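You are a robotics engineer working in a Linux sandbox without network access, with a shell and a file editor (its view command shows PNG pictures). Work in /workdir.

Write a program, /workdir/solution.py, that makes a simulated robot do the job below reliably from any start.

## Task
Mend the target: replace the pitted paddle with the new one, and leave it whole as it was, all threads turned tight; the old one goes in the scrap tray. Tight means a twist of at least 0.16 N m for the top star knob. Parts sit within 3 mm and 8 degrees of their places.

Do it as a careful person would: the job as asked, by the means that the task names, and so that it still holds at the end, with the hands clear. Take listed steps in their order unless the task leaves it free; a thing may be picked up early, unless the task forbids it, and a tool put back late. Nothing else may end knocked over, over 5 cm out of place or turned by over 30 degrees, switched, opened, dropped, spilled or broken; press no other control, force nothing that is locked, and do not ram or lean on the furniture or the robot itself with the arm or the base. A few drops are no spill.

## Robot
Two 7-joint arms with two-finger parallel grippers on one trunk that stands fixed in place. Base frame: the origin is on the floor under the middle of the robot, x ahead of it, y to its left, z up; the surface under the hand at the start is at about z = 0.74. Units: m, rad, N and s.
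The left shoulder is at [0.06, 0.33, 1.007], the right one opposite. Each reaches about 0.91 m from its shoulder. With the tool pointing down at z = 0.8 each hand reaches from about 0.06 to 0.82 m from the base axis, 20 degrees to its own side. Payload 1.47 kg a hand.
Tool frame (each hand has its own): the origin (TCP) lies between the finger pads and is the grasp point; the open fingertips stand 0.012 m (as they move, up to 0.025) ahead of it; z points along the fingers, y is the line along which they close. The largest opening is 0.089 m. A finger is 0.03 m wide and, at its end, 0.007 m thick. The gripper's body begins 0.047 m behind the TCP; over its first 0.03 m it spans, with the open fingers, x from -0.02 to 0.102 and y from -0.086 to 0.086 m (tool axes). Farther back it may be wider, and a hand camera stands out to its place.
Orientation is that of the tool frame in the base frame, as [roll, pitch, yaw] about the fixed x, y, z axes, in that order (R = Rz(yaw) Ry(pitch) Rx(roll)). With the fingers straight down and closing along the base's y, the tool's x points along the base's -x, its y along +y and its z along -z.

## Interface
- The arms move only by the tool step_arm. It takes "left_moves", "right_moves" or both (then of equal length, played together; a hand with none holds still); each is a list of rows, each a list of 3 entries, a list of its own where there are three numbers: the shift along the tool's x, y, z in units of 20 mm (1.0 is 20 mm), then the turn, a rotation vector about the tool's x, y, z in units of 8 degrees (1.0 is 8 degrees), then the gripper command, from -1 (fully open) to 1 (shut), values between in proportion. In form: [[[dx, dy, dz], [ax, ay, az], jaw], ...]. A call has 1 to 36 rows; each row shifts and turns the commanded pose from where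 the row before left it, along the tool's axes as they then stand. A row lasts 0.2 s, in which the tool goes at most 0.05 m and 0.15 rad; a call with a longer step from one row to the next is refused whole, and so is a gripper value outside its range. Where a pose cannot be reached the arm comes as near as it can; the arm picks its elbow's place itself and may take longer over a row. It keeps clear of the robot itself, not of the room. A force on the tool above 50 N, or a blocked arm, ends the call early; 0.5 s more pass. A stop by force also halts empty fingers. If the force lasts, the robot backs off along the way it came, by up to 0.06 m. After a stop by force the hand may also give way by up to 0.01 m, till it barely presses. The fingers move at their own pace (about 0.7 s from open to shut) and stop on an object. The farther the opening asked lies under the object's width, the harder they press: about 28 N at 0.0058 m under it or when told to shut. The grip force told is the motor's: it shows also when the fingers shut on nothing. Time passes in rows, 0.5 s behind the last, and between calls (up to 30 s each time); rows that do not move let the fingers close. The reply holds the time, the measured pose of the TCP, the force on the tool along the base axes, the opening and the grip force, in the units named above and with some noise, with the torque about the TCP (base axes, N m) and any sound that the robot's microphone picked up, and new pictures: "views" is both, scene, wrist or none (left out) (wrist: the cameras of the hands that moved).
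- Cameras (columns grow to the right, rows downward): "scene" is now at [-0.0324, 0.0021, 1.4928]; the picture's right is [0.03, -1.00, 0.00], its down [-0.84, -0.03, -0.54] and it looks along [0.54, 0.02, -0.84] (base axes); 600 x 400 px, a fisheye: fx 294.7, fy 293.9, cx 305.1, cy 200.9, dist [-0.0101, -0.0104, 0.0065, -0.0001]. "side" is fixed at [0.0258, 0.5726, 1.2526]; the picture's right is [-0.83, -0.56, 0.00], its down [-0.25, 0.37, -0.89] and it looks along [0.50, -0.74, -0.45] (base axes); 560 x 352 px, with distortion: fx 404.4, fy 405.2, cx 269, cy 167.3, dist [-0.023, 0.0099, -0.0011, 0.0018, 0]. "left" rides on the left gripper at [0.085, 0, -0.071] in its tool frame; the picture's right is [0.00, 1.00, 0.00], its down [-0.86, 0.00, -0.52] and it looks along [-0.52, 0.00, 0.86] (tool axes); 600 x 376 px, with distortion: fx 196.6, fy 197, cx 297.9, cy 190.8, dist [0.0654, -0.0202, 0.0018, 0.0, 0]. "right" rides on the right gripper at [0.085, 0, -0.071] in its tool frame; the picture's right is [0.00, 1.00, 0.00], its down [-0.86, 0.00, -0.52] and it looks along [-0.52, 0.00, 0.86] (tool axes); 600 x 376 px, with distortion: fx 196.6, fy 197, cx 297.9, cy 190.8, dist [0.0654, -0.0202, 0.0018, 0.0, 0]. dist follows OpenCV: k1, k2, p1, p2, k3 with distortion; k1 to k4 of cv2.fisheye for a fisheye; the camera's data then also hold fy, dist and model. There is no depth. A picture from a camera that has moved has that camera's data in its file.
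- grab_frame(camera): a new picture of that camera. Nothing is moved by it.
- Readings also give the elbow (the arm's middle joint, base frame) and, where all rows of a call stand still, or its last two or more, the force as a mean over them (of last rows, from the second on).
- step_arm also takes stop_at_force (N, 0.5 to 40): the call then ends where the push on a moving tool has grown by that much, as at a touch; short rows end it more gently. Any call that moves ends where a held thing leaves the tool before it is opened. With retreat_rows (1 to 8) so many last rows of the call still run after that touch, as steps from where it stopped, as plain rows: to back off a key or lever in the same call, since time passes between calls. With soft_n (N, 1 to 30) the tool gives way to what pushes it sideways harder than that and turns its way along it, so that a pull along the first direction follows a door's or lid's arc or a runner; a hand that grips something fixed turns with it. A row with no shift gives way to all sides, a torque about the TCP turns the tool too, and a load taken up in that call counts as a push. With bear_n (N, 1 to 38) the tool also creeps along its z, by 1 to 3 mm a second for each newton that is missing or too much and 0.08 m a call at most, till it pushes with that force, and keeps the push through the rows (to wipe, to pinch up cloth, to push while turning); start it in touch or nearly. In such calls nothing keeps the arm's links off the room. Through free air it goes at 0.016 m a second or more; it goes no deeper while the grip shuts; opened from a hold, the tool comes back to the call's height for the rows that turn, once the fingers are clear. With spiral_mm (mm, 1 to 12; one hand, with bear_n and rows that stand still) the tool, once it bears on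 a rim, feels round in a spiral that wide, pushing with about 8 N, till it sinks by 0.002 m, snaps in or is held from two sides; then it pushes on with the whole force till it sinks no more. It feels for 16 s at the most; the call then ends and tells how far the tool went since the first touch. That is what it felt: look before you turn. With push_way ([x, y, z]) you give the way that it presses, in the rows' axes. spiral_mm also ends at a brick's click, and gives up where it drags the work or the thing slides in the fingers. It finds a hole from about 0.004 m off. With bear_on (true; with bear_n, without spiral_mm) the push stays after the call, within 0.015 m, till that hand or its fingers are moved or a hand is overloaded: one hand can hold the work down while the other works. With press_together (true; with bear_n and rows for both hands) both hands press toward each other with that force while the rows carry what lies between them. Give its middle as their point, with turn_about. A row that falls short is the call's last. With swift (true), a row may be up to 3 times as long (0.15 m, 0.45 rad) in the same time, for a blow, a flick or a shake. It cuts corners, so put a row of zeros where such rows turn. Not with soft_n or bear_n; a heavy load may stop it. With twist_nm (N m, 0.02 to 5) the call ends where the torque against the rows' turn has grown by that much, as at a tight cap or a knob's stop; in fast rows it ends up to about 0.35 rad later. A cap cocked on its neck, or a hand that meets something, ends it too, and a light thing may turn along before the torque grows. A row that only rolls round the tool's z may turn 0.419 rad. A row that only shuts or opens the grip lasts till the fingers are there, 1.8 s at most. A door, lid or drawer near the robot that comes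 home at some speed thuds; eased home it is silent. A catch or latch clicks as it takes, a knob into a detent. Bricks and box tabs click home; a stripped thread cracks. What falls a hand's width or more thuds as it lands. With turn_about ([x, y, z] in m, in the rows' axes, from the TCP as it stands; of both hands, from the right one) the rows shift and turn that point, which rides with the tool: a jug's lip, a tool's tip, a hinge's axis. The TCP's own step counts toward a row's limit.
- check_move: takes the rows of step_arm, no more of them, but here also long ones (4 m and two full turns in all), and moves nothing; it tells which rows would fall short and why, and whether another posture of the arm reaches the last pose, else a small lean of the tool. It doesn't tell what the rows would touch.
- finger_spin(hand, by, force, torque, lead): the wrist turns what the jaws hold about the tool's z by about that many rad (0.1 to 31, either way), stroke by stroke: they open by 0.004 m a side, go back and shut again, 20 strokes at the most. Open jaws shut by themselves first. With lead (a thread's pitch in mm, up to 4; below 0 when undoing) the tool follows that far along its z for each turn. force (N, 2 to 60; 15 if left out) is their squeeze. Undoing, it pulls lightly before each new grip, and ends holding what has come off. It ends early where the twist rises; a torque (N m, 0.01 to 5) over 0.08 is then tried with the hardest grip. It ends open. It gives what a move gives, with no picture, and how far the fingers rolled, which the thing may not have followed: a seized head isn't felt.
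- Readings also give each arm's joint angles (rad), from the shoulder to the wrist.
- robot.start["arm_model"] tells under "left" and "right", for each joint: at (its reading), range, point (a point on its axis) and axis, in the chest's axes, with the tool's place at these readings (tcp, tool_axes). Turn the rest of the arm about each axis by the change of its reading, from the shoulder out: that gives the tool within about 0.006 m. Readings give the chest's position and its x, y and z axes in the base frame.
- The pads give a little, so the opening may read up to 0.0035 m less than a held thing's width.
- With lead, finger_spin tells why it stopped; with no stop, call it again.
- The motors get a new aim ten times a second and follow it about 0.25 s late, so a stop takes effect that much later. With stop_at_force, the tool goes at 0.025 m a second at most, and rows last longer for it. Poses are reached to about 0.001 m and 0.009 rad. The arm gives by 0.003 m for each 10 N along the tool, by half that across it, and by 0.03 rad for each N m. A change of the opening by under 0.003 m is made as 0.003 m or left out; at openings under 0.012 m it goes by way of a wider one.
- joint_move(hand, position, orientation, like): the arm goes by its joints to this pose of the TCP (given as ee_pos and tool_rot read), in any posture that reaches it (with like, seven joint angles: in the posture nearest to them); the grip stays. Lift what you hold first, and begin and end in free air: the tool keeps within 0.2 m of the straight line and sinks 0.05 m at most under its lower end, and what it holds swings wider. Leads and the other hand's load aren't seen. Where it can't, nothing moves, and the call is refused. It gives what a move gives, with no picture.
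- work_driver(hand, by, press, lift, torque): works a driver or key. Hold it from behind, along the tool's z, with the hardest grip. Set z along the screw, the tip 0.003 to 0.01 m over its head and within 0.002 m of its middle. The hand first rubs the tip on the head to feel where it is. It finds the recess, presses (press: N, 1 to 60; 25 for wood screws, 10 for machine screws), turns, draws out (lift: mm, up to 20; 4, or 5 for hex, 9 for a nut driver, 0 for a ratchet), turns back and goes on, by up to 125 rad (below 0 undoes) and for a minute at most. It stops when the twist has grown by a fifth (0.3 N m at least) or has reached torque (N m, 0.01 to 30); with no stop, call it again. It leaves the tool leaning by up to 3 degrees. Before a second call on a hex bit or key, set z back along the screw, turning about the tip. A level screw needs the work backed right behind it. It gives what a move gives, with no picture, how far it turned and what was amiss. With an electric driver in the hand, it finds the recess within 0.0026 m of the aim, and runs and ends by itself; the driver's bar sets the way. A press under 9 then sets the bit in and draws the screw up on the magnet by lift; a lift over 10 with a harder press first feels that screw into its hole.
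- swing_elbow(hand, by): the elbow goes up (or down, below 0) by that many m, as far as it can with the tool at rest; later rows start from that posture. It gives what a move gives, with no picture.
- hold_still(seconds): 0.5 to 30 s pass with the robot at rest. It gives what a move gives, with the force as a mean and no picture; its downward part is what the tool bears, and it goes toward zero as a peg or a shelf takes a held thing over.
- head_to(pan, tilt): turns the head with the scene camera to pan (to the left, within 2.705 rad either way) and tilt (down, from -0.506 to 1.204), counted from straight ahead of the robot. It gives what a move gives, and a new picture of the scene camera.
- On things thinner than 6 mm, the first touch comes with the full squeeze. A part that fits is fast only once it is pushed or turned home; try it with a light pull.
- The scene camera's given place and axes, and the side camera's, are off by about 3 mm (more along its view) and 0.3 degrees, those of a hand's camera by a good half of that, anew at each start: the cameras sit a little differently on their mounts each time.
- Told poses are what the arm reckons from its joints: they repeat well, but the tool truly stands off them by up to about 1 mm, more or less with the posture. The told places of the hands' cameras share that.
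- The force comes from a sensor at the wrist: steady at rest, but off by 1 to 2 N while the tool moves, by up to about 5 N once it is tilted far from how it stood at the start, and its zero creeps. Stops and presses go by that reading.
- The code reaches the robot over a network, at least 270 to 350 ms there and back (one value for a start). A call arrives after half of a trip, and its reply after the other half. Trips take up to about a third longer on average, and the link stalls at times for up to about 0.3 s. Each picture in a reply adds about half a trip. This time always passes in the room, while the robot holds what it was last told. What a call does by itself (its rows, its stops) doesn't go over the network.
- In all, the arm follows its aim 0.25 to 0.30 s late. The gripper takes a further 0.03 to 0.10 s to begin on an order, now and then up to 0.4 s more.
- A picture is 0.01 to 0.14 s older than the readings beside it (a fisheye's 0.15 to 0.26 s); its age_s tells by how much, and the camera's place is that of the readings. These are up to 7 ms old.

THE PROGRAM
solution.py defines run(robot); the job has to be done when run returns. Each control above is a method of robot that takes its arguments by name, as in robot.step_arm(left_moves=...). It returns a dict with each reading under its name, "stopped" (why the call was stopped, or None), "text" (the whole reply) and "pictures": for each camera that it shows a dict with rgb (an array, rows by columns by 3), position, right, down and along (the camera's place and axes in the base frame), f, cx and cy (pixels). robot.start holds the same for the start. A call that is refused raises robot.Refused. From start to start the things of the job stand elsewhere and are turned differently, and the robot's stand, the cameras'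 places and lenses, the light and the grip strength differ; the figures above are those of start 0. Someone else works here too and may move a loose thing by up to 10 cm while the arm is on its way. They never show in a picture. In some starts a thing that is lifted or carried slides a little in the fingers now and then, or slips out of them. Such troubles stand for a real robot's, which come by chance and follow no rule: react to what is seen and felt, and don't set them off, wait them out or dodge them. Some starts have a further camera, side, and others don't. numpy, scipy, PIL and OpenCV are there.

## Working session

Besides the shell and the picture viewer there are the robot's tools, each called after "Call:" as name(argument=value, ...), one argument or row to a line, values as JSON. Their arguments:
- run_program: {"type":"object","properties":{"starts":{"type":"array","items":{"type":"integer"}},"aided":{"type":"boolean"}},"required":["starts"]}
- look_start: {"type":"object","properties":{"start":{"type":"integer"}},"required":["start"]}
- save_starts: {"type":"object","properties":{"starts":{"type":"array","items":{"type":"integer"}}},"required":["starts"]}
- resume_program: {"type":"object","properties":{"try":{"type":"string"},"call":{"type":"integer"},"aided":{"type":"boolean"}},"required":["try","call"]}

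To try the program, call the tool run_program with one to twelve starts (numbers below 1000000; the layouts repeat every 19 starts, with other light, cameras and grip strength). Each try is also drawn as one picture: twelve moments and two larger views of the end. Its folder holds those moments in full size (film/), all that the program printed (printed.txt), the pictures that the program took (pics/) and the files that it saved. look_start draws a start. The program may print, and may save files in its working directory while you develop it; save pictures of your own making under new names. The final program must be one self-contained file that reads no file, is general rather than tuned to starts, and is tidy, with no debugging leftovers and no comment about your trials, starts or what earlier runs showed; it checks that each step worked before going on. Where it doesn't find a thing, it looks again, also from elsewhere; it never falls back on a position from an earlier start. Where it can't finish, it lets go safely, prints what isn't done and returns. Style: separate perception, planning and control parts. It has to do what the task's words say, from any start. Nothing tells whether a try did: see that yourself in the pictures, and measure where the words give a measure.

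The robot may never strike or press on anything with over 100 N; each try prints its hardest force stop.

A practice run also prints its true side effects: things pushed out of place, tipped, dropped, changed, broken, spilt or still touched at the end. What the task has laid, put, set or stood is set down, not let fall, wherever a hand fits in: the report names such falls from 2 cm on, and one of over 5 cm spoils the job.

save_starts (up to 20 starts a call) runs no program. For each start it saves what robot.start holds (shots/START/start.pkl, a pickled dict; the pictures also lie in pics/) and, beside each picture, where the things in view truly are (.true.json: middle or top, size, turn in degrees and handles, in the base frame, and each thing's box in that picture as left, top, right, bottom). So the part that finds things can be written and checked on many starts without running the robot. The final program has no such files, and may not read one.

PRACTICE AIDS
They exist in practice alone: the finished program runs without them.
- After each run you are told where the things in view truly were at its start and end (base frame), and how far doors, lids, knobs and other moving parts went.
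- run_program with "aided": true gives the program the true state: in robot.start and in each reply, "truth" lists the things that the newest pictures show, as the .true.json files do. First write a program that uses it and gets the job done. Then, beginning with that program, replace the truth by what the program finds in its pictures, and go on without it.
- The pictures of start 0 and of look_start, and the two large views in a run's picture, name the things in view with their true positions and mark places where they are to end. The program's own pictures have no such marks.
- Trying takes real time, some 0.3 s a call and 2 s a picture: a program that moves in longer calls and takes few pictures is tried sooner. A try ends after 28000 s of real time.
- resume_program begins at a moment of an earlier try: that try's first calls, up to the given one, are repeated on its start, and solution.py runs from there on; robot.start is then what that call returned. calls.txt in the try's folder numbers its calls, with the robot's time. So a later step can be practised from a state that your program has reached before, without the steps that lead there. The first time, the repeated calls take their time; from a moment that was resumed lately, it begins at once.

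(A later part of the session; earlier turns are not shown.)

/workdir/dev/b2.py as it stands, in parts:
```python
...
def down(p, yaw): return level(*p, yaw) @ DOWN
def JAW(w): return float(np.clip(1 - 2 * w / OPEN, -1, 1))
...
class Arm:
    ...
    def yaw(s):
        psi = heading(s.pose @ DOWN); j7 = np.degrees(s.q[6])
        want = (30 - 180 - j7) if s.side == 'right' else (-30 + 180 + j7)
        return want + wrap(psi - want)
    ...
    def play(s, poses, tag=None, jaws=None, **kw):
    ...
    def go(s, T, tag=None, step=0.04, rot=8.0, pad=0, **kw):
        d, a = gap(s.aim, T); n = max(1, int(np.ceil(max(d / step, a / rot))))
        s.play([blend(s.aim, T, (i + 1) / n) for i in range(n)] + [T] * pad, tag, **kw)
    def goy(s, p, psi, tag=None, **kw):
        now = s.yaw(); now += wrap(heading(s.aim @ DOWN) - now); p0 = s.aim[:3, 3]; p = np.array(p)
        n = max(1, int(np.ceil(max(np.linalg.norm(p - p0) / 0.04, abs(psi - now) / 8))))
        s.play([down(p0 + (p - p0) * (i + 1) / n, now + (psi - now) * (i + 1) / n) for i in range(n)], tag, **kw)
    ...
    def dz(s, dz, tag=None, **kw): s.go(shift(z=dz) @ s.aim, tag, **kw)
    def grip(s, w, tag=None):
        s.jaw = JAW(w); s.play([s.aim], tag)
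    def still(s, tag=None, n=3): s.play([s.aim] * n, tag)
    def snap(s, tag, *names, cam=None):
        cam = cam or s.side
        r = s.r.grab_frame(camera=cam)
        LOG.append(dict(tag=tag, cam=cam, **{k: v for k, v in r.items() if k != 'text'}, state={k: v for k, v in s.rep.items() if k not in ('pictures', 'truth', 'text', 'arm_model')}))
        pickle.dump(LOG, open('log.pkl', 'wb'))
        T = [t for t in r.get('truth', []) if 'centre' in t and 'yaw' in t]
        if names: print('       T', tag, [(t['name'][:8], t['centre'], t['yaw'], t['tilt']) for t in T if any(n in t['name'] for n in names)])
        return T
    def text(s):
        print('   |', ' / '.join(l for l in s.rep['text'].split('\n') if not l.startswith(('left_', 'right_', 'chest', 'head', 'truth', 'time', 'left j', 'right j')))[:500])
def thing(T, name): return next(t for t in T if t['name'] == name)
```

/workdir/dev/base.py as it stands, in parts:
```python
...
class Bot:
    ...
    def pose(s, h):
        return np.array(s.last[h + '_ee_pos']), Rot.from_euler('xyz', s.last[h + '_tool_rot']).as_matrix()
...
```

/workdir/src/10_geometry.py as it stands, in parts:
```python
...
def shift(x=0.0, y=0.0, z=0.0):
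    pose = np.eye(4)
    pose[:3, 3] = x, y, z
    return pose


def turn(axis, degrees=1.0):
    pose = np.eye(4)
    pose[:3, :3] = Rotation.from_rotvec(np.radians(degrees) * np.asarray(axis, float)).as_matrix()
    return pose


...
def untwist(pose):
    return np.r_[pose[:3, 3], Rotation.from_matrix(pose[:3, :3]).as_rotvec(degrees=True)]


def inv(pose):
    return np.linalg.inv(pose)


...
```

Call:
resume_program(
  try="006_start0",
  call=106,
  aided=true,
)

```text
start 0: the program ran to its end; ended at 485 s after 55 calls; force stops 0; side effects: tree worn is still touched; picture: runs/007_start0/film.png
truly, at the start (base frame, m): target stand middle [0.546, -0.087, 0.826], turned -110.0 degrees; white paddle middle [0.532, -0.125, 0.789], turned -110.0 degrees; brass sleeve middle [0.546, -0.087, 0.813], turned -110.0 degrees; new paddle middle [0.398, -0.357, 0.746], turned 168.0 degrees; brass sleeve middle [0.546, -0.086, 0.861], turned -110.0 degrees; yellow paddle middle [0.532, -0.125, 0.884], turned -110.0 degrees; top star knob middle [0.546, -0.087, 0.914], turned -110.0 degrees; pitted paddle middle [0.56, -0.049, 0.837], turned 70.0 degrees; scrap tray top [0.485, 0.14, 0.744], turned -90.0 degrees; scrap tray middle [0.485, 0.14, 0.755], turned -90.0 degrees; wooden peg block middle [0.442, -0.272, 0.765], turned -97.0 degrees
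truly, at the end (base frame, m): target stand middle [0.546, -0.087, 0.826], turned -110.0 degrees; white paddle middle [0.532, -0.125, 0.788], turned -110.0 degrees; brass sleeve middle [0.546, -0.087, 0.813], turned -110.0 degrees; new paddle middle [0.398, -0.357, 0.746], turned 168.0 degrees; brass sleeve middle [0.47, -0.17, 0.751], turned -109.0 degrees; yellow paddle middle [0.626, -0.237, 0.759], turned -110.0 degrees; top star knob middle [0.399, -0.15, 0.754], turned -17.0 degrees; pitted paddle middle [0.558, -0.049, 0.936], turned 70.0 degrees; scrap tray top [0.485, 0.14, 0.744], turned -90.0 degrees; target leaflet middle [0.77, -0.142, 0.873], turned -90.0 degrees; wooden peg block middle [0.442, -0.272, 0.765], turned -97.0 degrees; scrap tray middle [0.485, 0.14, 0.755], turned -90.0 degrees; mop box middle [0.495, -0.43, 0.748], turned -86.0 degrees; patch pack middle [0.395, -0.43, 0.749], turned -86.0 degrees
truly, parts that move: mailer left inner wall turns from 90 (shut) to 0 (open) degrees: 0 at the start, 0 to 0 on the way, 0 at the end; mailer left wall top turns from 90 (shut) to 0 (open) degrees: 0 at the start, 0 to 0 on the way, 0 at the end
-0.08 -0.04  0.01] False
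-2 0 [-2.   0.1] [-1.4  0. ] z 0.9494 F [ 1.   0.7 -1.4] [-0.06 -0.03  0.01] True
0 2 [0.1 1.6] [0.1 1.4] z 0.9434 F [-0.4  0.8 -0.8] [-0.14 -0.04  0.01] False
0 -2 [-0.4 -2.9] [ 0.  -2.8] z 0.954 F [-0.2  0.2  0.1] [-0.02 -0.04  0.  ] True
       T after [('target s', [0.546, -0.087, 0.826], -110.0, 0), ('pitted p', [0.559, -0.052, 0.929], 70.0, 3)]
 430.9 touch      [ 0.5477 -0.0873  0.9437] -110.2 e [-0.5 -0.4 -0.3] [-0.09  0.25 -0.21] F [-0.5  0.6 -1.6] [-0.12 -0.05  0.  ] w 0.02 28.1 
 439.9 spiral     [ 0.5459 -0.0868  0.8801] -109.9 e [0. 0. 0.] [0. 0. 0.] F [-0.6  0.3 -0.4] [-0.06 -0.06  0.01] w 0.02 27.7 
   | the right tool went since the first touch: [-0.0016, -0.0009, -0.061]
       T spiral [('target s', [0.546, -0.087, 0.826], -110.0, 0), ('pitted p', [0.559, -0.049, 0.85], 70.0, 2)]
 444.6 up         [ 0.5469 -0.0866  0.966 ] -109.9 e [1.  0.2 1. ] [0. 0. 0.] F [-0.5  0.5 -1. ] [-0.1  -0.06  0.  ] w 0.02 28.3 
 449.7 touch      [ 0.5471 -0.0879  0.9433] -109.9 e [ 0.9  1.  -0.7] [-0.07 -0.01  0.07] F [ 0.   0.6 -1.1] [-0.01  0.01  0.01] w 0.02 28.1 
 458.6 spiral     [ 0.5461 -0.0863  0.911 ] -109.9 e [0. 0. 0.] [0. 0. 0.] F [-0.7  0.6  1.2] [ 0.   -0.17  0.01] w 0.02 28.2 stopped in row 5 (right hand): it sank and bears again, or is held from two sides; the commanded pose is now t
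   | the right tool went since the first touch: [-0.0011, 0.0013, -0.031] / stopped in row 5 (right hand): it sank and bears again, or is held from two sides; the commanded pose is now the measured one
       T spiral [('target s', [0.546, -0.087, 0.826], -110.0, 0), ('pitted p', [0.559, -0.049, 0.881], 70.0, 3)]
 462.1 up         [ 0.546  -0.0868  0.9658] -109.9 e [-0.1 -0.5  0.8] [-0.07  0.15  0.06] F [ 0.   0.4 -0.9] [-0.09  0.03  0.01] w 0.02 27.6 
 467.1 touch      [ 0.5447 -0.0859  0.9487] -109.9 e [ 1.  -0.5  0. ] [-0.18 -0.15  0.13] F [ 0.8  0.1 -1.8] [-0.04 -0.13  0.01] w 0.02 28.1 stopped in row 8 (right hand): the force on the tool changed by as much as was asked; the commanded pose now l
 479.5 spiral     [ 0.5464 -0.0867  0.8742] -109.9 e [0. 0. 0.] [0. 0. 0.] F [0.4 0.4 0.1] [-0.1  -0.02  0.01] w 0.02 27.9 
   | the right tool went since the first touch: [0.0021, -0.0008, -0.0677]
       T spiral [('target s', [0.546, -0.087, 0.826], -110.0, 0), ('pitted p', [0.559, -0.049, 0.844], 70.0, 2)]
 484.7 up         [ 0.5453 -0.0866  0.9657] -109.9 e [-1.1  0.1  0.7] [ 0. -0.  0.] F [-0.3  0.5 -1. ] [-0.1  -0.03  0.  ] w 0.02 28.3
```

```bash
cd /workdir; head -14 runs/007_start0/printed.txt | cut -c1-250
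```

```text
0 0 [0.5 0.3] [ 0.1 -0.3] z 0.9429 F [-0.3  0.4 -1.3] [-0.08 -0.02  0.02] False
1 0 [ 0.6 -0.7] [ 1.  -0.5] z 0.9429 F [-0.3  0.5 -1. ] [-0.11 -0.03  0.02] False
-1 0 [-1.  -0.3] [-1.1 -0.2] z 0.9428 F [-0.1  1.1 -0.7] [-0.12 -0.06  0.01] False
0 1 [0.2 0.7] [0.2 0.4] z 0.9424 F [-0.1  0.2 -0.6] [-0.06  0.01  0.01] False
0 -1 [-0.3 -1.3] [ 0.  -1.1] z 0.9422 F [-0.1  0.7 -0.6] [-0.08  0.03  0.01] False
2 0 [ 1.6 -0.6] [ 1.9 -0.2] z 0.9422 F [-0.4  0.4 -0.9] [-0.08 -0.04  0.01] False
-2 0 [-2.   0.1] [-1.4  0. ] z 0.9494 F [ 1.   0.7 -1.4] [-0.06 -0.03  0.01] True
0 2 [0.1 1.6] [0.1 1.4] z 0.9434 F [-0.4  0.8 -0.8] [-0.14 -0.04  0.01] False
0 -2 [-0.4 -2.9] [ 0.  -2.8] z 0.954 F [-0.2  0.2  0.1] [-0.02 -0.04  0.  ] True
       T after [('target s', [0.546, -0.087, 0.826], -110.0, 0), ('pitted p', [0.559, -0.052, 0.929], 70.0, 3)]
 430.9 touch      [ 0.5477 -0.0873  0.9437] -110.2 e [-0.5 -0.4 -0.3] [-0.09  0.25 -0.21] F [-0.5  0.6 -1.6] [-0.12 -0.05  0.  ] w 0.02 28.1 
 439.9 spiral     [ 0.5459 -0.0868  0.8801] -109.9 e [0. 0. 0.] [0. 0. 0.] F [-0.6  0.3 -0.4] [-0.06 -0.06  0.01] w 0.02 27.7 
   | the right tool went since the first touch: [-0.0016, -0.0009, -0.061]
       T spiral [('target s', [0.546, -0.087, 0.826], -110.0, 0), ('pitted p', [0.559, -0.049, 0.85], 70.0, 2)]
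```

```bash
cd /workdir; tail -1 runs/007_start0/calls.txt; cat > dev/e7.py <<'E'
def put(R, S, yaw, z_end, tag):
    R.goy([*S, 0.975], yaw); R.go(down([*S, 0.957], yaw), step=0.006)
    R.go(down([*S, z_end], yaw), tag, step=0.004, stop_at_force=4)
def run(robot):
    R = Arm(robot, 'right'); S = np.array([0.5462, -0.0869]); sy = -110
    R.jaw = 1.0
    put(R, S, sy, 0.8665, 'pitted'); R.grip(0.04); R.snap('pitted_in', 'pitted'); R.go(down([*S, 0.96], sy))
    P = [0.4704, -0.1695]
    R.goy([*P, 0.96], sy); R.go(down([*P, 0.785], sy)); R.go(down([*P, 0.7675], sy), step=0.004, stop_at_force=3); R.grip(0, 'grip'); R.go(down([*P, 0.975], sy))
    put(R, S, sy, 0.872, 'sleeve'); R.grip(0.04); R.snap('sleeve_in', 'sleeve'); R.go(down([*S, 0.96], sy))
    P = [0.6395, -0.1988]
    R.goy([*P, 0.96], sy); R.go(down([*P, 0.785], sy)); R.go(down([*P, 0.768], sy), step=0.004, stop_at_force=3); R.grip(0, 'grip'); R.snap('yellow', 'yellow')
    R.go(down([*P, 0.80], sy)); R.snap('yellow', 'yellow')
    T = R.snap('y'); t = thing(T, 'yellow paddle')
    tl = 6.0
    # level the paddle by tilting the tool about the hub
    H = R.aim @ shift(z=0.014)
    R.go(down([*P, 0.975], sy))
    R.goy([*S, 0.975], sy); c = shift(z=0.014)
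    for sgn in (1, -1):
        R.go(down([*S, 0.975], sy) @ c @ turn(Y, sgn * tl) @ inv(c)); T = R.snap('tilted', 'yellow')
        if thing(T, 'yellow paddle')['tilt'] < 4: break
    R.dz(-0.025, step=0.006); R.dz(-0.06, 'yellow', step=0.004, stop_at_force=4); R.grip(0.04); R.snap('yellow_in', 'yellow'); R.dz(0.07)
    P = [0.3995, -0.15]
    R.goy([*P, 0.96], -20); R.grip(0.055); R.go(down([*P, 0.79], -20)); R.go(down([*P, 0.775], -20), step=0.004, stop_at_force=3); R.grip(0, 'grip'); R.go(down([*P, 0.975], -20))
    R.snap('knob', 'knob')
    put(R, S, -270, 0.93, 'knob'); R.snap('knob_on', 'knob')
E
cat src/10_geometry.py src/20_models.py dev/b2.py dev/e7.py > solution.py
```

```text
161 484.7 s step_arm
```

Call:
resume_program(
  try="007_start0",
  call=161,
  aided=true,
)

```text
start 0: the program crashed; ended at 540 s after 35 calls; force stops 0; side effects: none; picture: runs/008_start0/film.png
truly, at the start (base frame, m): target stand middle [0.546, -0.087, 0.826], turned -110.0 degrees; white paddle middle [0.532, -0.125, 0.789], turned -110.0 degrees; brass sleeve middle [0.546, -0.087, 0.813], turned -110.0 degrees; new paddle middle [0.398, -0.357, 0.746], turned 168.0 degrees; brass sleeve middle [0.546, -0.086, 0.861], turned -110.0 degrees; yellow paddle middle [0.532, -0.125, 0.884], turned -110.0 degrees; top star knob middle [0.546, -0.087, 0.914], turned -110.0 degrees; pitted paddle middle [0.56, -0.049, 0.837], turned 70.0 degrees; scrap tray top [0.485, 0.14, 0.744], turned -90.0 degrees; scrap tray middle [0.485, 0.14, 0.755], turned -90.0 degrees; wooden peg block middle [0.442, -0.272, 0.765], turned -97.0 degrees
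truly, at the end (base frame, m): target stand middle [0.546, -0.087, 0.826], turned -110.0 degrees; white paddle middle [0.532, -0.124, 0.789], turned -110.0 degrees; brass sleeve middle [0.546, -0.086, 0.813], turned -110.0 degrees; new paddle middle [0.398, -0.357, 0.746], turned 168.0 degrees; brass sleeve middle [0.546, -0.086, 0.861], turned -109.0 degrees; yellow paddle middle [0.535, -0.125, 0.884], turned -106.0 degrees; top star knob middle [0.399, -0.15, 0.754], turned -17.0 degrees; pitted paddle middle [0.56, -0.049, 0.837], turned 70.0 degrees; scrap tray top [0.485, 0.14, 0.744], turned -90.0 degrees; target leaflet middle [0.77, -0.142, 0.873], turned -90.0 degrees; wooden peg block middle [0.442, -0.272, 0.765], turned -97.0 degrees; scrap tray middle [0.485, 0.14, 0.755], turned -90.0 degrees; mop box middle [0.495, -0.43, 0.748], turned -86.0 degrees; patch pack middle [0.395, -0.43, 0.749], turned -86.0 degrees
truly, parts that move: mailer left inner wall turns from 90 (shut) to 0 (open) degrees: 0 at the start, 0 to 0 on the way, 0 at the end; mailer left wall top turns from 90 (shut) to 0 (open) degrees: 0 at the start, 0 to 0 on the way, 0 at the end
  0.2  0.4] [ 0.21 -0.1   0.07] F [-1.2 -0.6 -1.3] [-0.16 -0.01  0.02] w 0.02 28.4 
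       T pitted_in [('pitted p', [0.559, -0.049, 0.836], 70.0, 3)]
 502.5 grip       [ 0.4712 -0.1686  0.7682] -109.9 e [0.8 0.9 0.7] [ 0.21 -0.1   0.07] F [-0.6  0.5 -0.1] [-0.05 -0.11  0.01] w 0.0179 27.8 
 514.6 sleeve     [ 0.5471 -0.086   0.878 ] -109.9 e [0.9 0.9 0. ] [ 0.1  -0.06  0.07] F [-0.5  0.6  0.6] [-0.05 -0.08  0.01] w 0.0179 28.2 stopped in row 22 (right hand): the force on the tool changed by as much as was asked; the commanded pose now 
       T sleeve_in [('brass sl', [0.546, -0.087, 0.813], -110.0, 1), ('brass sl', [0.546, -0.087, 0.862], -109.0, 3)]
 525.0 grip       [ 0.6403 -0.1985  0.7679] -109.9 e [ 0.8  0.3 -0.1] [ 0.1  -0.06  0.07] F [-0.3  0.6 -0.2] [-0.11 -0.02  0.02] w 0.02 27.4 
       T yellow [('yellow p', [0.626, -0.238, 0.759], -110.0, 7)]
       T yellow [('yellow p', [0.626, -0.238, 0.791], -110.0, 7)]
       T tilted [('yellow p', [0.531, -0.126, 0.961], -110.0, 1)]
 537.0 yellow     [ 0.5465 -0.0883  0.9273] -109.9 e [ 0.8 -0.   0. ] [ 0.28 -0.12  0.13] F [-0.5  1.  -1.5] [ 0.01 -0.05  0.  ] w 0.02 27.8 stopped in row 9 (right hand): the force on the tool changed by as much as was asked; the commanded pose now l
       T yellow_in [('yellow p', [0.535, -0.125, 0.884], -106.0, 3)]
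Traceback (most recent call last):
  File "solution.py", line 317, in run
    R.goy([*P, 0.96], -20); R.grip(0.055); R.go(down([*P, 0.79], -20)); R.go(down([*P, 0.775], -20), step=0.004, stop_at_force=3); R.grip(0, 'grip'); R.go(down([*P, 0.975], -20))
    ~~~~~^^^^^^^^^^^^^^^^^
  File "solution.py", line 272, in goy
    s.play([down(p0 + (p - p0) * (i + 1) / n, now + (psi - now) * (i + 1) / n) for i in range(n)], tag, **kw)
    ~~~~~~^^^^^^^^^^^^^^^^^^^^^^^^^^^^^^^^^^^^^^^^^^^^^^^^^^^^^^^^^^^^^^^^^^^^^^^^^^^^^^^^^^^^^^^^^^^^^^^^^^^
  File "solution.py", line 257, in play
    s.take(s.r.step_arm(**{s.side + '_moves': rows}, **kw)); s.aim = a
           ~~~~~~~~~~~~^^^^^^^^^^^^^^^^^^^^^^^^^^^^^^^^^^^
Refused: row 1 steps farther than a row can; nothing moved
```

```bash
cd /workdir; head -8 runs/008_start0/printed.txt | cut -c1-250; tail -2 runs/008_start0/calls.txt
```

```text
 492.8 pitted     [ 0.546  -0.0867  0.8669] -109.9 e [-0.2  0.2  0.4] [ 0.21 -0.1   0.07] F [-1.2 -0.6 -1.3] [-0.16 -0.01  0.02] w 0.02 28.4 
       T pitted_in [('pitted p', [0.559, -0.049, 0.836], 70.0, 3)]
 502.5 grip       [ 0.4712 -0.1686  0.7682] -109.9 e [0.8 0.9 0.7] [ 0.21 -0.1   0.07] F [-0.6  0.5 -0.1] [-0.05 -0.11  0.01] w 0.0179 27.8 
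 514.6 sleeve     [ 0.5471 -0.086   0.878 ] -109.9 e [0.9 0.9 0. ] [ 0.1  -0.06  0.07] F [-0.5  0.6  0.6] [-0.05 -0.08  0.01] w 0.0179 28.2 stopped in row 22 (right hand): the force on the tool changed by as much as was asked; the commanded pose now 
       T sleeve_in [('brass sl', [0.546, -0.087, 0.813], -110.0, 1), ('brass sl', [0.546, -0.087, 0.862], -109.0, 3)]
 525.0 grip       [ 0.6403 -0.1985  0.7679] -109.9 e [ 0.8  0.3 -0.1] [ 0.1  -0.06  0.07] F [-0.3  0.6 -0.2] [-0.11 -0.02  0.02] w 0.02 27.4 
       T yellow [('yellow p', [0.626, -0.238, 0.759], -110.0, 7)]
       T yellow [('yellow p', [0.626, -0.238, 0.791], -110.0, 7)]
194 538.6 s grab_frame
195 540.0 s step_arm
```

```bash
cd /workdir; cat > dev/e8.py <<'E'
def put(R, S, yaw, z_end, tag):
    R.goy([*S, 0.975], yaw); R.go(down([*S, 0.957], yaw), step=0.006)
    R.go(down([*S, z_end], yaw), tag, step=0.002, stop_at_force=3)
def roll(R, deg, tag, lead=0, step=23.5, **kw):
    n = int(np.ceil(abs(deg) / step)); a = R.aim
    R.play([a @ shift(z=lead * deg / 360 * (i + 1) / n) @ turn(Z, deg * (i + 1) / n) for i in range(n)], tag, **kw)
def run(robot):
    R = Arm(robot, 'right'); S = np.array([0.5462, -0.0869]); sy = -110
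    R.go(down([*S, 0.99], sy))
    P = [0.3995, -0.15]
    R.goy([*P, 0.96], -20); R.grip(0.055); R.go(down([*P, 0.79], -20)); R.go(down([*P, 0.775], -20), step=0.004, stop_at_force=3); R.grip(0, 'grip'); R.go(down([*P, 0.975], -20))
    R.snap('knob', 'knob')
    put(R, S, 10, 0.93, 'knob'); R.snap('knob_on', 'knob')
    for k in range(3):
        roll(R, 280, 'turn', bear_n=3); R.text(); R.snap('knob', 'knob', 'stand', 'yellow')
        R.grip(0.045); roll(R, -280, 'back'); R.grip(0, 'grip')
E
cat src/10_geometry.py src/20_models.py dev/b2.py dev/e8.py > solution.py
```

```text
(no output)
```

Call:
resume_program(
  try="008_start0",
  call=195,
  aided=true,
)

```text
start 0: the program ran to its end; ended at 592 s after 27 calls; force stops 0; side effects: tree knob is still touched; picture: runs/009_start0/film.png
truly, at the start (base frame, m): target stand middle [0.546, -0.087, 0.826], turned -110.0 degrees; white paddle middle [0.532, -0.125, 0.789], turned -110.0 degrees; brass sleeve middle [0.546, -0.087, 0.813], turned -110.0 degrees; new paddle middle [0.398, -0.357, 0.746], turned 168.0 degrees; brass sleeve middle [0.546, -0.086, 0.861], turned -110.0 degrees; yellow paddle middle [0.532, -0.125, 0.884], turned -110.0 degrees; top star knob middle [0.546, -0.087, 0.914], turned -110.0 degrees; pitted paddle middle [0.56, -0.049, 0.837], turned 70.0 degrees; scrap tray top [0.485, 0.14, 0.744], turned -90.0 degrees; scrap tray middle [0.485, 0.14, 0.755], turned -90.0 degrees; wooden peg block middle [0.442, -0.272, 0.765], turned -97.0 degrees
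truly, at the end (base frame, m): target stand middle [0.546, -0.087, 0.826], turned -110.0 degrees; white paddle middle [0.532, -0.124, 0.789], turned -110.0 degrees; brass sleeve middle [0.546, -0.086, 0.813], turned -110.0 degrees; new paddle middle [0.398, -0.357, 0.746], turned 168.0 degrees; brass sleeve middle [0.546, -0.086, 0.861], turned -109.0 degrees; yellow paddle middle [0.535, -0.125, 0.884], turned -106.0 degrees; top star knob middle [0.546, -0.087, 0.919], turned -107.0 degrees; pitted paddle middle [0.56, -0.049, 0.837], turned 70.0 degrees; scrap tray top [0.485, 0.14, 0.744], turned -90.0 degrees; target leaflet middle [0.77, -0.142, 0.873], turned -90.0 degrees; wooden peg block middle [0.442, -0.272, 0.765], turned -97.0 degrees; scrap tray middle [0.485, 0.14, 0.755], turned -90.0 degrees; mop box middle [0.495, -0.43, 0.748], turned -86.0 degrees; patch pack middle [0.395, -0.43, 0.749], turned -86.0 degrees
truly, parts that move: mailer left inner wall turns from 90 (shut) to 0 (open) degrees: 0 at the start, 0 to 0 on the way, 0 at the end; mailer left wall top turns from 90 (shut) to 0 (open) degrees: 0 at the start, 0 to 0 on the way, 0 at the end
 550.8 grip       [ 0.4005 -0.1501  0.7747] -20.2 e [ 1.  -0.1 -0.3] [ 0.03 -0.01 -0.2 ] F [-0.2  0.6  0.1] [-0.07  0.    0.  ] w 0.0335 28.1 
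       T knob [('top star', [0.399, -0.15, 0.954], -17.0, 1)]
 560.7 knob       [ 0.5465 -0.0871  0.942 ] 9.9 e [ 0.3 -0.2  0. ] [-0.29  0.12 -0.11] F [0.  0.6 0.1] [-0.18  0.02  0.  ] w 0.0335 27.8 stopped in row 9 (right hand): the force on the tool changed by as much as was asked; the commanded pose now l
       T knob_on [('top star', [0.546, -0.087, 0.922], 13.0, 0)]
 564.9 turn       [ 0.5458 -0.0866  0.9409] -270.0 e [0. 0. 0.] [0. 0. 0.] F [-3.3 -0.9  1.9] [-0.06 -0.02  0.04] w 0.0335 28.0 
   | 
       T knob [('target s', [0.546, -0.087, 0.826], -110.0, 0), ('yellow p', [0.535, -0.125, 0.884], -106.0, 3), ('top star', [0.546, -0.087, 0.921], 93.0, 0)]
 570.3 back       [ 0.5465 -0.0865  0.9405] 10.3 e [ 0.7  0.1 -0.4] [-0.24 -0.06  0.3 ] F [-0.5  1.  -0.2] [-0.13 -0.06  0.01] w 0.0452 0.1 
 571.6 grip       [ 0.5467 -0.0873  0.9406] 9.9 e [ 0.9 -0.7 -0.3] [-0.26  0.06 -0.1 ] F [-0.3 -0.2  0.2] [-0.16  0.02  0.  ] w 0.0335 28.0 
 575.3 turn       [ 0.5457 -0.0864  0.9398] -270.1 e [0. 0. 0.] [0. 0. 0.] F [-2.7 -1.3  1.7] [-0.15 -0.07  0.04] w 0.0335 27.6 
   | 
       T knob [('target s', [0.546, -0.087, 0.826], -110.0, 0), ('yellow p', [0.535, -0.125, 0.884], -106.0, 3), ('top star', [0.546, -0.087, 0.92], 173.0, 0)]
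 580.3 back       [ 0.5464 -0.0869  0.9386] 10.0 e [ 0.7 -0.5 -1.2] [-0.16 -0.21  0.13] F [-0.6  0.7 -0.4] [-0.08 -0.07  0.  ] w 0.0452 0.0 
 581.5 grip       [ 0.5467 -0.0871  0.939 ] 10.1 e [ 1.  -0.7 -0.8] [-0.16 -0.21  0.24] F [-0.2  0.3 -0. ] [-0.12 -0.03  0.02] w 0.0328 27.4 
 585.2 turn       [ 0.5459 -0.0865  0.9378] -270.3 e [0. 0. 0.] [0. 0. 0.] F [-2.7 -0.3  1.3] [-0.03 -0.06  0.03] w 0.0328 28.0 
   | 
       T knob [('target s', [0.546, -0.087, 0.826], -110.0, 0), ('yellow p', [0.535, -0.125, 0.884], -106.0, 3), ('top star', [0.546, -0.087, 0.919], -107.0, 0)]
 590.3 back       [ 0.5467 -0.087   0.9364] 10.2 e [ 0.8 -0.5 -1.4] [-0.29 -0.22  0.47] F [ 0.   0.4 -0.2] [-0.05  0.02  0.01] w 0.0456 0.0 
 591.8 grip       [ 0.5466 -0.0871  0.9366] 10.0 e [ 0.7 -0.6 -1.2] [-0.27 -0.33  0.3 ] F [-0.2  0.6 -0.1] [-0.04  0.01  0.  ] w 0.0335 27.8
```

```bash
cd /workdir; cat runs/009_start0/printed.txt | cut -c1-250 | head -5; tail -22 runs/009_start0/calls.txt | tr '\n' ';'
```

```text
 550.8 grip       [ 0.4005 -0.1501  0.7747] -20.2 e [ 1.  -0.1 -0.3] [ 0.03 -0.01 -0.2 ] F [-0.2  0.6  0.1] [-0.07  0.    0.  ] w 0.0335 28.1 
       T knob [('top star', [0.399, -0.15, 0.954], -17.0, 1)]
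 560.7 knob       [ 0.5465 -0.0871  0.942 ] 9.9 e [ 0.3 -0.2  0. ] [-0.29  0.12 -0.11] F [0.  0.6 0.1] [-0.18  0.02  0.  ] w 0.0335 27.8 stopped in row 9 (right hand): the force on the tool changed by as much as was asked; the commanded pose now l
       T knob_on [('top star', [0.546, -0.087, 0.922], 13.0, 0)]
 564.9 turn       [ 0.5458 -0.0866  0.9409] -270.0 e [0. 0. 0.] [0. 0. 0.] F [-3.3 -0.9  1.9] [-0.06 -0.02  0.04] w 0.0335 28.0 
201 550.8 s step_arm;202 552.6 s step_arm;203 552.9 s grab_frame;204 555.6 s step_arm;205 558.0 s step_arm;206 560.7 s step_arm;207 561.0 s grab_frame;208 564.9 s step_arm;209 565.2 s grab_frame;210 567.0 s step_arm;211 570.3 s step_arm;212 571.6 s step_arm;213 575.3 s step_arm;214 575.6 s grab_frame;215 577.0 s step_arm;216 580.3 s step_arm;217 581.5 s step_arm;218 585.2 s step_arm;219 585.5 s grab_frame;220 586.9 s step_arm;221 590.3 s step_arm;222 591.8 s step_arm;
```

```bash
cd /workdir; cat > dev/e9.py <<'E'
def roll(R, deg, tag, lead=0, step=23.5, **kw):
    n = int(np.ceil(abs(deg) / step)); a = R.aim
    R.play([a @ shift(z=lead * deg / 360 * (i + 1) / n) @ turn(Z, deg * (i + 1) / n) for i in range(n)], tag, **kw)
def run(robot):
    R = Arm(robot, 'right'); S = np.array([0.5462, -0.0867]); R.jaw = 1.0
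    z = 0.9375
    def regrip(z):
        y = R.yaw(); n = int(np.ceil((10 - y) / 23.5))
        a = R.aim
        T = down([*S, z], y)
        poses = [a, T] + [T @ turn(Z, -(10 - y) * (i + 1) / n) for i in range(n)]; poses += [poses[-1]] * 2
        R.play(poses, 'regrip', jaws=[JAW(0.046)] * (len(poses) - 1) + [1.0])
    for k in range(8):
        roll(R, 280, 'turn', lead=0.00125, twist_nm=0.08); R.text()
        if R.stopped: break
        z -= 0.00097
        regrip(z)
    R.still('still'); R.snap('knob', 'knob', 'stand', 'yellow')
    regrip(z - 0.0005); R.still('still')
    for k in range(14):
        roll(R, 3, 'slow', pad=0) if False else R.play([R.aim @ turn(Z, 3)] + [R.aim @ turn(Z, 3)] * 2, 'slow')
        if k % 3 == 2: R.snap('knob', 'knob', 'stand', 'yellow')
        if abs(R.torque[2]) > 0.45: break
    R.snap('knob', 'knob', 'stand', 'yellow')
E
cat src/10_geometry.py src/20_models.py dev/b2.py dev/e9.py > solution.py
```

```text
(no output)
```

Call:
resume_program(
  try="009_start0",
  call=222,
  aided=true,
)

```text
start 0: the program ran to its end; ended at 651 s after 23 calls; force stops 0; side effects: tree knob is still touched; picture: runs/010_start0/film.png
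truly, at the start (base frame, m): target stand middle [0.546, -0.087, 0.826], turned -110.0 degrees; white paddle middle [0.532, -0.125, 0.789], turned -110.0 degrees; brass sleeve middle [0.546, -0.087, 0.813], turned -110.0 degrees; new paddle middle [0.398, -0.357, 0.746], turned 168.0 degrees; brass sleeve middle [0.546, -0.086, 0.861], turned -110.0 degrees; yellow paddle middle [0.532, -0.125, 0.884], turned -110.0 degrees; top star knob middle [0.546, -0.087, 0.914], turned -110.0 degrees; pitted paddle middle [0.56, -0.049, 0.837], turned 70.0 degrees; scrap tray top [0.485, 0.14, 0.744], turned -90.0 degrees; scrap tray middle [0.485, 0.14, 0.755], turned -90.0 degrees; wooden peg block middle [0.442, -0.272, 0.765], turned -97.0 degrees
truly, at the end (base frame, m): target stand middle [0.545, -0.087, 0.826], turned -111.0 degrees; white paddle middle [0.531, -0.124, 0.789], turned -111.0 degrees; brass sleeve middle [0.546, -0.086, 0.813], turned -111.0 degrees; new paddle middle [0.398, -0.357, 0.746], turned 168.0 degrees; brass sleeve middle [0.546, -0.086, 0.861], turned -110.0 degrees; yellow paddle middle [0.534, -0.125, 0.884], turned -106.0 degrees; top star knob middle [0.545, -0.086, 0.914], turned 11.0 degrees; pitted paddle middle [0.56, -0.048, 0.837], turned 70.0 degrees; scrap tray top [0.485, 0.14, 0.744], turned -90.0 degrees; target leaflet middle [0.77, -0.142, 0.873], turned -90.0 degrees; wooden peg block middle [0.442, -0.272, 0.765], turned -97.0 degrees; scrap tray middle [0.485, 0.14, 0.755], turned -90.0 degrees; mop box middle [0.495, -0.43, 0.748], turned -86.0 degrees; patch pack middle [0.395, -0.43, 0.749], turned -86.0 degrees
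truly, parts that move: mailer left inner wall turns from 90 (shut) to 0 (open) degrees: 0 at the start, 0 to 0 on the way, 0 at the end; mailer left wall top turns from 90 (shut) to 0 (open) degrees: 0 at the start, 0 to 0 on the way, 0 at the end
-0.0871  0.9334] 10.3 e [ 0.4 -0.4 -0.2] [-0.12  0.15  0.29] F [-0.4 -0.   0. ] [-0.12  0.    0.  ] w 0.0335 28.0 
 632.2 turn       [ 0.5458 -0.0872  0.9327] -175.4 e [0. 0. 0.] [0. 0. 0.] F [ 0.8 -0.4 -0.7] [-0.1  -0.11 -0.14] w 0.0335 28.2 stopped in row 10 (right hand): the torque grew by the amount asked; the commanded pose is now the measured on
   | stopped in row 10 (right hand): the torque grew by the amount asked; the commanded pose is now the measured one
 633.7 still      [ 0.5458 -0.0872  0.9327] -175.4 e [0. 0. 0.] [0. 0. 0.] F [ 1.2  0.  -0.5] [-0.12 -0.06 -0.08] w 0.0335 28.3 
       T knob [('target s', [0.546, -0.087, 0.826], -110.0, 0), ('yellow p', [0.535, -0.125, 0.884], -106.0, 3), ('top star', [0.546, -0.087, 0.914], 31.0, 0)]
 638.0 regrip     [ 0.5461 -0.0872  0.9328] 10.4 e [-0.1 -0.5 -0.3] [0.09 0.02 0.4 ] F [-0.4 -0.1 -0.1] [-0.14 -0.05  0.01] w 0.0331 28.4 
 639.5 still      [ 0.5461 -0.0872  0.9328] 10.4 e [-0.1 -0.5 -0.3] [0.09 0.02 0.4 ] F [ 0.  -1.7  0.1] [-0.11 -0.02  0.01] w 0.0331 27.8 
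 641.0 slow       [ 0.5461 -0.0872  0.9328] 7.4 e [-0.1 -0.5 -0.3] [0.09 0.01 0.43] F [-0.6 -2.4  0.1] [-0.08 -0.08  0.17] w 0.0331 27.6 
 642.4 slow       [ 0.5461 -0.0872  0.9328] 4.7 e [-0.1 -0.5 -0.3] [0.09 0.01 0.67] F [-0.5 -2.9  0.1] [-0.06 -0.04  0.21] w 0.0331 28.3 
 643.9 slow       [ 0.5461 -0.0872  0.9328] 1.8 e [-0.1 -0.5 -0.3] [0.09 0.   0.81] F [-0.3 -3.3  0.2] [-0.04 -0.04  0.25] w 0.0331 28.2 
       T knob [('target s', [0.546, -0.087, 0.826], -110.0, 0), ('yellow p', [0.535, -0.125, 0.884], -106.0, 3), ('top star', [0.546, -0.087, 0.914], 22.0, 0)]
 645.8 slow       [ 0.5461 -0.0872  0.9328] -1.3 e [-0.1 -0.5 -0.3] [ 0.09 -0.    0.71] F [-0.2 -3.1 -0.1] [-0.05  0.    0.28] w 0.0331 27.6 
 647.3 slow       [ 0.5461 -0.0872  0.9328] -4.2 e [-0.1 -0.5 -0.3] [ 0.09 -0.01  0.78] F [-0.4 -3.   0.4] [-0.1  -0.06  0.3 ] w 0.0331 28.5 
 648.7 slow       [ 0.5461 -0.0872  0.9328] -7.2 e [-0.1 -0.5 -0.3] [ 0.09 -0.01  0.8 ] F [-0.2 -2.6  0.1] [-0.11  0.    0.3 ] w 0.0331 28.2 
       T knob [('target s', [0.546, -0.087, 0.826], -110.0, 0), ('yellow p', [0.535, -0.125, 0.884], -106.0, 3), ('top star', [0.546, -0.087, 0.914], 13.0, 0)]
 650.7 slow       [ 0.5458 -0.087   0.9328] -9.5 e [-0.4 -0.3 -0.3] [ 0.07 -0.13  1.51] F [-0.5 -3.   0.3] [-0.05 -0.08  0.59] w 0.0331 28.2 
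       T knob [('target s', [0.545, -0.087, 0.826], -111.0, 0), ('yellow p', [0.534, -0.125, 0.884], -106.0, 3), ('top star', [0.545, -0.087, 0.914], 11.0, 0)]
```

```bash
cd /workdir; cat runs/010_start0/printed.txt | cut -c1-200 | grep -v '^   | $' | head -20
```

```text
 596.2 turn       [ 0.5459 -0.0864  0.9357] -270.1 e [-0.9  0.8  0.2] [ 0.21  0.39 -0.13] F [-2.9  0.7 -0.4] [-0.02 -0.09  0.04] w 0.0335 27.6 
 601.0 regrip     [ 0.5461 -0.0874  0.9368] 10.0 e [-0.1 -0.7  0.3] [-0.14  0.27  0.  ] F [-0.8 -0.2 -0.1] [-0.12 -0.06  0.03] w 0.0335 28.1 
 604.3 turn       [ 0.5458 -0.0873  0.9358] -270.0 e [-0.4 -0.6  0.2] [-0.   -0.03 -0.01] F [-0.6 -2.9  0.4] [-0.1  -0.18  0.02] w 0.0335 27.5 
 610.1 regrip     [ 0.5463 -0.0873  0.9357] 10.1 e [ 0.1 -0.6  0.1] [-0.35  0.11  0.12] F [-0.5 -0.6 -0.4] [-0.1  -0.01 -0.01] w 0.0328 27.8 
 614.9 turn       [ 0.5459 -0.0868  0.9349] -270.0 e [-0.3 -0.1  0.3] [-0.17  0.32  0.05] F [-0.5 -0.6  1.3] [-0.15 -0.05  0.04] w 0.0328 27.7 
 619.9 regrip     [ 0.5461 -0.0873  0.9347] 10.0 e [-0.1 -0.6  0.1] [-0.05  0.11  0.  ] F [-0.4 -0.3 -0.2] [-0.11 -0.05 -0.01] w 0.0335 28.3 
 623.9 turn       [ 0.5461 -0.087   0.9337] -269.8 e [-0.1 -0.3  0.1] [-0.    0.09  0.22] F [-0.9 -2.6  1. ] [-0.06 -0.1   0.03] w 0.0335 28.2 
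 629.1 regrip     [ 0.5466 -0.0871  0.9334] 10.3 e [ 0.4 -0.4 -0.2] [-0.12  0.15  0.29] F [-0.4 -0.   0. ] [-0.12  0.    0.  ] w 0.0335 28.0 
 632.2 turn       [ 0.5458 -0.0872  0.9327] -175.4 e [0. 0. 0.] [0. 0. 0.] F [ 0.8 -0.4 -0.7] [-0.1  -0.11 -0.14] w 0.0335 28.2 stopped in row 10 (right hand): the torque grew by the amount asked; the
   | stopped in row 10 (right hand): the torque grew by the amount asked; the commanded pose is now the measured one
 633.7 still      [ 0.5458 -0.0872  0.9327] -175.4 e [0. 0. 0.] [0. 0. 0.] F [ 1.2  0.  -0.5] [-0.12 -0.06 -0.08] w 0.0335 28.3 
       T knob [('target s', [0.546, -0.087, 0.826], -110.0, 0), ('yellow p', [0.535, -0.125, 0.884], -106.0, 3), ('top star', [0.546, -0.087, 0.914], 31.0, 0)]
 638.0 regrip     [ 0.5461 -0.0872  0.9328] 10.4 e [-0.1 -0.5 -0.3] [0.09 0.02 0.4 ] F [-0.4 -0.1 -0.1] [-0.14 -0.05  0.01] w 0.0331 28.4 
 639.5 still      [ 0.5461 -0.0872  0.9328] 10.4 e [-0.1 -0.5 -0.3] [0.09 0.02 0.4 ] F [ 0.  -1.7  0.1] [-0.11 -0.02  0.01] w 0.0331 27.8 
 641.0 slow       [ 0.5461 -0.0872  0.9328] 7.4 e [-0.1 -0.5 -0.3] [0.09 0.01 0.43] F [-0.6 -2.4  0.1] [-0.08 -0.08  0.17] w 0.0331 27.6 
 642.4 slow       [ 0.5461 -0.0872  0.9328] 4.7 e [-0.1 -0.5 -0.3] [0.09 0.01 0.67] F [-0.5 -2.9  0.1] [-0.06 -0.04  0.21] w 0.0331 28.3 
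 643.9 slow       [ 0.5461 -0.0872  0.9328] 1.8 e [-0.1 -0.5 -0.3] [0.09 0.   0.81] F [-0.3 -3.3  0.2] [-0.04 -0.04  0.25] w 0.0331 28.2 
       T knob [('target s', [0.546, -0.087, 0.826], -110.0, 0), ('yellow p', [0.535, -0.125, 0.884], -106.0, 3), ('top star', [0.546, -0.087, 0.914], 22.0, 0)]
 645.8 slow       [ 0.5461 -0.0872  0.9328] -1.3 e [-0.1 -0.5 -0.3] [ 0.09 -0.    0.71] F [-0.2 -3.1 -0.1] [-0.05  0.    0.28] w 0.0331 27.6 
 647.3 slow       [ 0.5461 -0.0872  0.9328] -4.2 e [-0.1 -0.5 -0.3] [ 0.09 -0.01  0.78] F [-0.4 -3.   0.4] [-0.1  -0.06  0.3 ] w 0.0331 28.5 
```

```bash
cd /workdir; cat > dev/e10.py <<'E'
def run(robot):
    R = Arm(robot, 'right'); S = np.array([0.5462, -0.0867])
    R.grip(0.05); R.dz(0.06)
    def chk(poses):
        rows = []; a = R.aim
        for p in poses:
            d = untwist(inv(a) @ p); a = p; rows.append([list(d[:3] / 0.02), list(d[3:] / 8), 0.0])
        r = robot.check_move(right_moves=rows); print({k: v for k, v in r.items() if k != 'text'}, r['text'][:600])
    chk([down([*S, 0.99], y) for y in (20, 40, 60, 80)])
    chk([down([*S, 0.99], y) for y in (-100, -200, -280, -300, -320, -340)])
    chk([down([0.4, -0.2, 0.8], -100)])
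    for y in (20, 35, 50, 65, 0, -150, -280, -295, -310, -325, -340, -180):
        R.goy([*S, 0.99], y); print(y, round(R.yaw(), 1), ((R.pose[:3, 3] - R.aim[:3, 3]) * 1000).round(1), np.degrees(R.q).round(0), R.rep['right_elbow'], R.stopped, R.rep.get("right joints allow a turn about the tool's z of"), R.t)
E
cat src/10_geometry.py src/20_models.py dev/b2.py dev/e10.py > solution.py
```

```text
(no output)
```

Call:
resume_program(
  try="009_start0",
  call=222,
  aided=true,
)

```text
start 0: the program ran to its end; ended at 624 s after 17 calls; force stops 0; side effects: none; picture: runs/011_start0/film.png
truly, at the start (base frame, m): target stand middle [0.546, -0.087, 0.826], turned -110.0 degrees; white paddle middle [0.532, -0.125, 0.789], turned -110.0 degrees; brass sleeve middle [0.546, -0.087, 0.813], turned -110.0 degrees; new paddle middle [0.398, -0.357, 0.746], turned 168.0 degrees; brass sleeve middle [0.546, -0.086, 0.861], turned -110.0 degrees; yellow paddle middle [0.532, -0.125, 0.884], turned -110.0 degrees; top star knob middle [0.546, -0.087, 0.914], turned -110.0 degrees; pitted paddle middle [0.56, -0.049, 0.837], turned 70.0 degrees; scrap tray top [0.485, 0.14, 0.744], turned -90.0 degrees; scrap tray middle [0.485, 0.14, 0.755], turned -90.0 degrees; wooden peg block middle [0.442, -0.272, 0.765], turned -97.0 degrees
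truly, at the end (base frame, m): target stand middle [0.546, -0.087, 0.826], turned -110.0 degrees; white paddle middle [0.532, -0.124, 0.789], turned -110.0 degrees; brass sleeve middle [0.546, -0.086, 0.813], turned -110.0 degrees; new paddle middle [0.398, -0.357, 0.746], turned 168.0 degrees; brass sleeve middle [0.546, -0.086, 0.861], turned -109.0 degrees; yellow paddle middle [0.535, -0.125, 0.884], turned -106.0 degrees; top star knob middle [0.546, -0.087, 0.919], turned -107.0 degrees; pitted paddle middle [0.56, -0.049, 0.837], turned 70.0 degrees; scrap tray top [0.485, 0.14, 0.744], turned -90.0 degrees; target leaflet middle [0.77, -0.142, 0.873], turned -90.0 degrees; wooden peg block middle [0.442, -0.272, 0.765], turned -97.0 degrees; scrap tray middle [0.485, 0.14, 0.755], turned -90.0 degrees; mop box middle [0.495, -0.43, 0.748], turned -86.0 degrees; patch pack middle [0.395, -0.43, 0.749], turned -86.0 degrees
': [0.535, -0.125, 0.884], 'size': [0.1, 0.02, 0.045], 'yaw': -106.0, 'tilt': 3, 'foot_top_z': [0.859, 0.909]}, {'name': 'top star knob', 'centre': [0.546, -0.087, 0.919], 'size': [0.034, 0.034, 0.028], 'yaw': -107.0, 'tilt': 0, 'foot_top_z': [0.905, 0.933]}, {'name': 'pitted paddle', 'centre': [0.56, -0.049, 0.837], 'size': [0.1, 0.02, 0.045], 'yaw': 70.0, 'tilt': 1, 'foot_top_z': [0.814, 0.86]}, {'name': 'scrap tray', 'top': [0.485, 0.14, 0.744], 'size': [0.154, 0.184], 'yaw': -90.0}, {'name': 'target leaflet', 'centre': [0.77, -0.142, 0.873], 'size': [0.42, 0.193, 0.265], 'yaw': -90.0, 'tilt': 0, 'foot_top_z': [0.74, 1.005]}, {'name': 'wooden peg block', 'centre': [0.442, -0.272, 0.765], 'size': [0.11, 0.21, 0.05], 'yaw': -97.0, 'tilt': 0, 'foot_top_z': [0.74, 0.79]}, {'name': 'scrap tray', 'centre': [0.485, 0.14, 0.755], 'size': [0.16, 0.19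, 0.03], 'yaw': -90.0, 'tilt': 0, 'foot_top_z': [0.74, 0.77]}, {'name': 'mop box', 'centre': [0.495, -0.43, 0.748], 'size': [0.09, 0.04, 0.017], 'yaw': -86.0, 'tilt': 0, 'foot_top_z': [0.74, 0.757]}], 'pictures': {}} every row is in reach
20 20.1 [0.4 0.4 0.6] [   1.   16.   30.   96.   -8.   71. -168.] [0.182, -0.3019, 1.277] None [6.109, -0.175] 596.4
35 34.8 [ 0.3 -0.4  0.1] [ -21.   23.   58.   95.  -20.   74. -175.] [0.2049, -0.339, 1.267] None [6.283, -0.349] 597.9
50 50.0 [0.7 0.4 0.4] [ -34.   43.   85.   93.  -43.   84. -175.] [0.259, -0.4009, 1.2159] None [6.283, -0.175] 599.1
65 64.7 [ 0.6  0.1 -0.9] [ -21.   89.  124.   90.  -88.  124. -175.] [0.3479, -0.396, 1.0439] None [6.109, 0.0] 600.6
0 -0.3 [0.1 0.3 0.7] [ -22.   87.  123.   89.  -87.  123. -110.] [0.347, -0.397, 1.0482] None [5.411, -1.047] 603.2
-150 -150.0 [0.2 0.7 0.5] [-23.  86. 121.  90. -85. 121.  39.] [0.345, -0.4012, 1.056] None [2.793, -3.665] 607.9
-280 -280.2 [ 0.1  0.2 -0.2] [-25.  83. 118.  90. -81. 118. 169.] [0.3398, -0.4081, 1.0699] None [0.524, -5.934] 612.2
-295 -295.1 [ 0.6  0.1 -0.6] [-34.  54.  94.  92. -54.  92. 175.] [0.2861, -0.4171, 1.18] None [0.349, -6.109] 614.3
-310 -310.1 [ 1.4 -0.6 -0.9] [-29.  30.  69.  94. -28.  76. 175.] [0.2251, -0.364, 1.2529] None [0.0, -6.283] 615.5
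-325 -325.1 [ 1.4 -0.7 -0.7] [  7.  15.  22.  96.  -5.  71. 175.] [0.1789, -0.295, 1.2779] None [0.0, -6.283] 616.9
-340 -339.7 [-0.1  0.1  0.2] [ 70.  20. -52.  96.  17.  72. 175.] [0.1431, -0.2198, 1.2711] None [0.0, -6.283] 619.2
-180 -179.8 [ 0.   0.  -0.1] [ 52.  16. -30.  96.   8.  71.  21.] [0.1549, -0.249, 1.277] None [2.793, -3.491] 624.1
```

```bash
cd /workdir; head -c 1800 runs/011_start0/printed.txt; cat dev/t3.py | head -60
```

```text
{'stopped': None, 'right hand would fall short': 'row 4 (row 4: joint 7 at its end (1 is at the shoulder); short by 0.001 m and 0.279 rad; another posture of the arm reaches the last pose)', 'truth': [{'name': 'target stand', 'centre': [0.546, -0.087, 0.826], 'size': [0.15, 0.12, 0.172], 'yaw': -110.0, 'tilt': 0, 'foot_top_z': [0.74, 0.912]}, {'name': 'white paddle', 'centre': [0.532, -0.124, 0.789], 'size': [0.1, 0.02, 0.045], 'yaw': -110.0, 'tilt': 0, 'foot_top_z': [0.766, 0.812]}, {'name': 'brass sleeve', 'centre': [0.546, -0.086, 0.813], 'size': [0.018, 0.018, 0.022], 'yaw': -110.0, 'tilt': 0, 'foot_top_z': [0.802, 0.824]}, {'name': 'new paddle', 'centre': [0.398, -0.357, 0.746], 'size': [0.1, 0.02, 0.045], 'yaw': 168.0, 'tilt': 90, 'foot_top_z': [0.731, 0.761]}, {'name': 'brass sleeve', 'centre': [0.546, -0.086, 0.861], 'size': [0.018, 0.018, 0.022], 'yaw': -109.0, 'tilt': 0, 'foot_top_z': [0.85, 0.872]}, {'name': 'yellow paddle', 'centre': [0.535, -0.125, 0.884], 'size': [0.1, 0.02, 0.045], 'yaw': -106.0, 'tilt': 3, 'foot_top_z': [0.859, 0.909]}, {'name': 'top star knob', 'centre': [0.546, -0.087, 0.919], 'size': [0.034, 0.034, 0.028], 'yaw': -107.0, 'tilt': 0, 'foot_top_z': [0.905, 0.933]}, {'name': 'pitted paddle', 'centre': [0.56, -0.049, 0.837], 'size': [0.1, 0.02, 0.045], 'yaw': 70.0, 'tilt': 1, 'foot_top_z': [0.814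, 0.86]}, {'name': 'scrap tray', 'top': [0.485, 0.14, 0.744], 'size': [0.154, 0.184], 'yaw': -90.0}, {'name': 'target leaflet', 'centre': [0.77, -0.142, 0.873], 'size': [0.42, 0.193, 0.265], 'yaw': -90.0, 'tilt': 0, 'foot_top_z': [0.74, 1.005]}, {'name': 'wooden peg block', 'centre': [0.442, -0.272, 0.765], 'size': [0.11, 0.21, 0.05], 'yaw': -97.0, 'tilt': 0, 'foot_top_z': [0.74, 0.79]}, {'name': 'scrap tray', 'centre': [0.485, 0.14, 0.755], 'size'exec(open('/workdir/dev/pv.py').read())
def sc(x=1,y=1,z=1): return np.diag([x,y,z,1.])
def P(p): return Shape([p])
hub, bore, arm, disc = [P(ORANGE_PADDLE.prisms[i]) for i in range(4)]
cal = pickle.load(open('dev/cal.pkl','rb'))
for gam in (1, 2.2):
  out = []
  for d in sorted(glob.glob('runs/005_*')):
    V = [v for v in old_log(d) if v.cam == 'right' and v.tag in ('new_near', 'new_far')]
    for v in V:
        v.pose = v.told @ twist(cal[d][3:9] * np.r_[[1e-3]*3, [1]*3])
        if gam != 1: v.smooth = cv2.GaussianBlur((255 * (v.rgb / 255) ** 2.2 * 1.3).astype(np.float32), (0, 0), 0.6)
    t = V[1].truth['new paddle']; flat = t['tilt'] > 45
    pitch = (-7 if t['tilt'] > 5.5 else 4) if not flat else (5.7 if t['centre'][2] < 0.75 else -7)
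    T0 = level(*t['centre'], t['yaw']) @ turn(Y, pitch) @ shift(-0.0405) @ turn(X, 90 if flat else 0)
    def scene(x, v):
        T = T0 @ twist(x[:6] * np.r_[[1e-3]*3, [1]*3])
        return [(hub, T @ sc(x[10]/10, x[10]/10, 1), 1), (bore, T @ sc(x[11]/5, x[11]/5, 1), 1), (arm, T @ sc(1, x[8]/2, x[9]/6), 1), (disc, T @ shift(x[6]/1e3) @ sc(x[7]/22.5, x[8]/2, x[7]/22.5) @ shift(-DISC_AT), 1)], v.pose
    x, sd, E = solve(V, scene, [0]*6 + [68, 22.5, 2, 6, 10, 5], [3]*3 + [4]*3 + [1]*6, [6, 4, 3, 2, 1.5, 1.5])
    T = T0 @ twist(x[:6] * np.r_[[1e-3]*3, [1]*3])
    if gam == 1: print(d[-7:], flat, x.round(1), 'hubz %.1f pitch %.1f' % (T[2,3]*1e3, np.degrees(np.arcsin(T[2,0]))))
    out.append(x)
  print(gam, np.mean(out, 0)[6:], np.std(out, 0)[6:])
```

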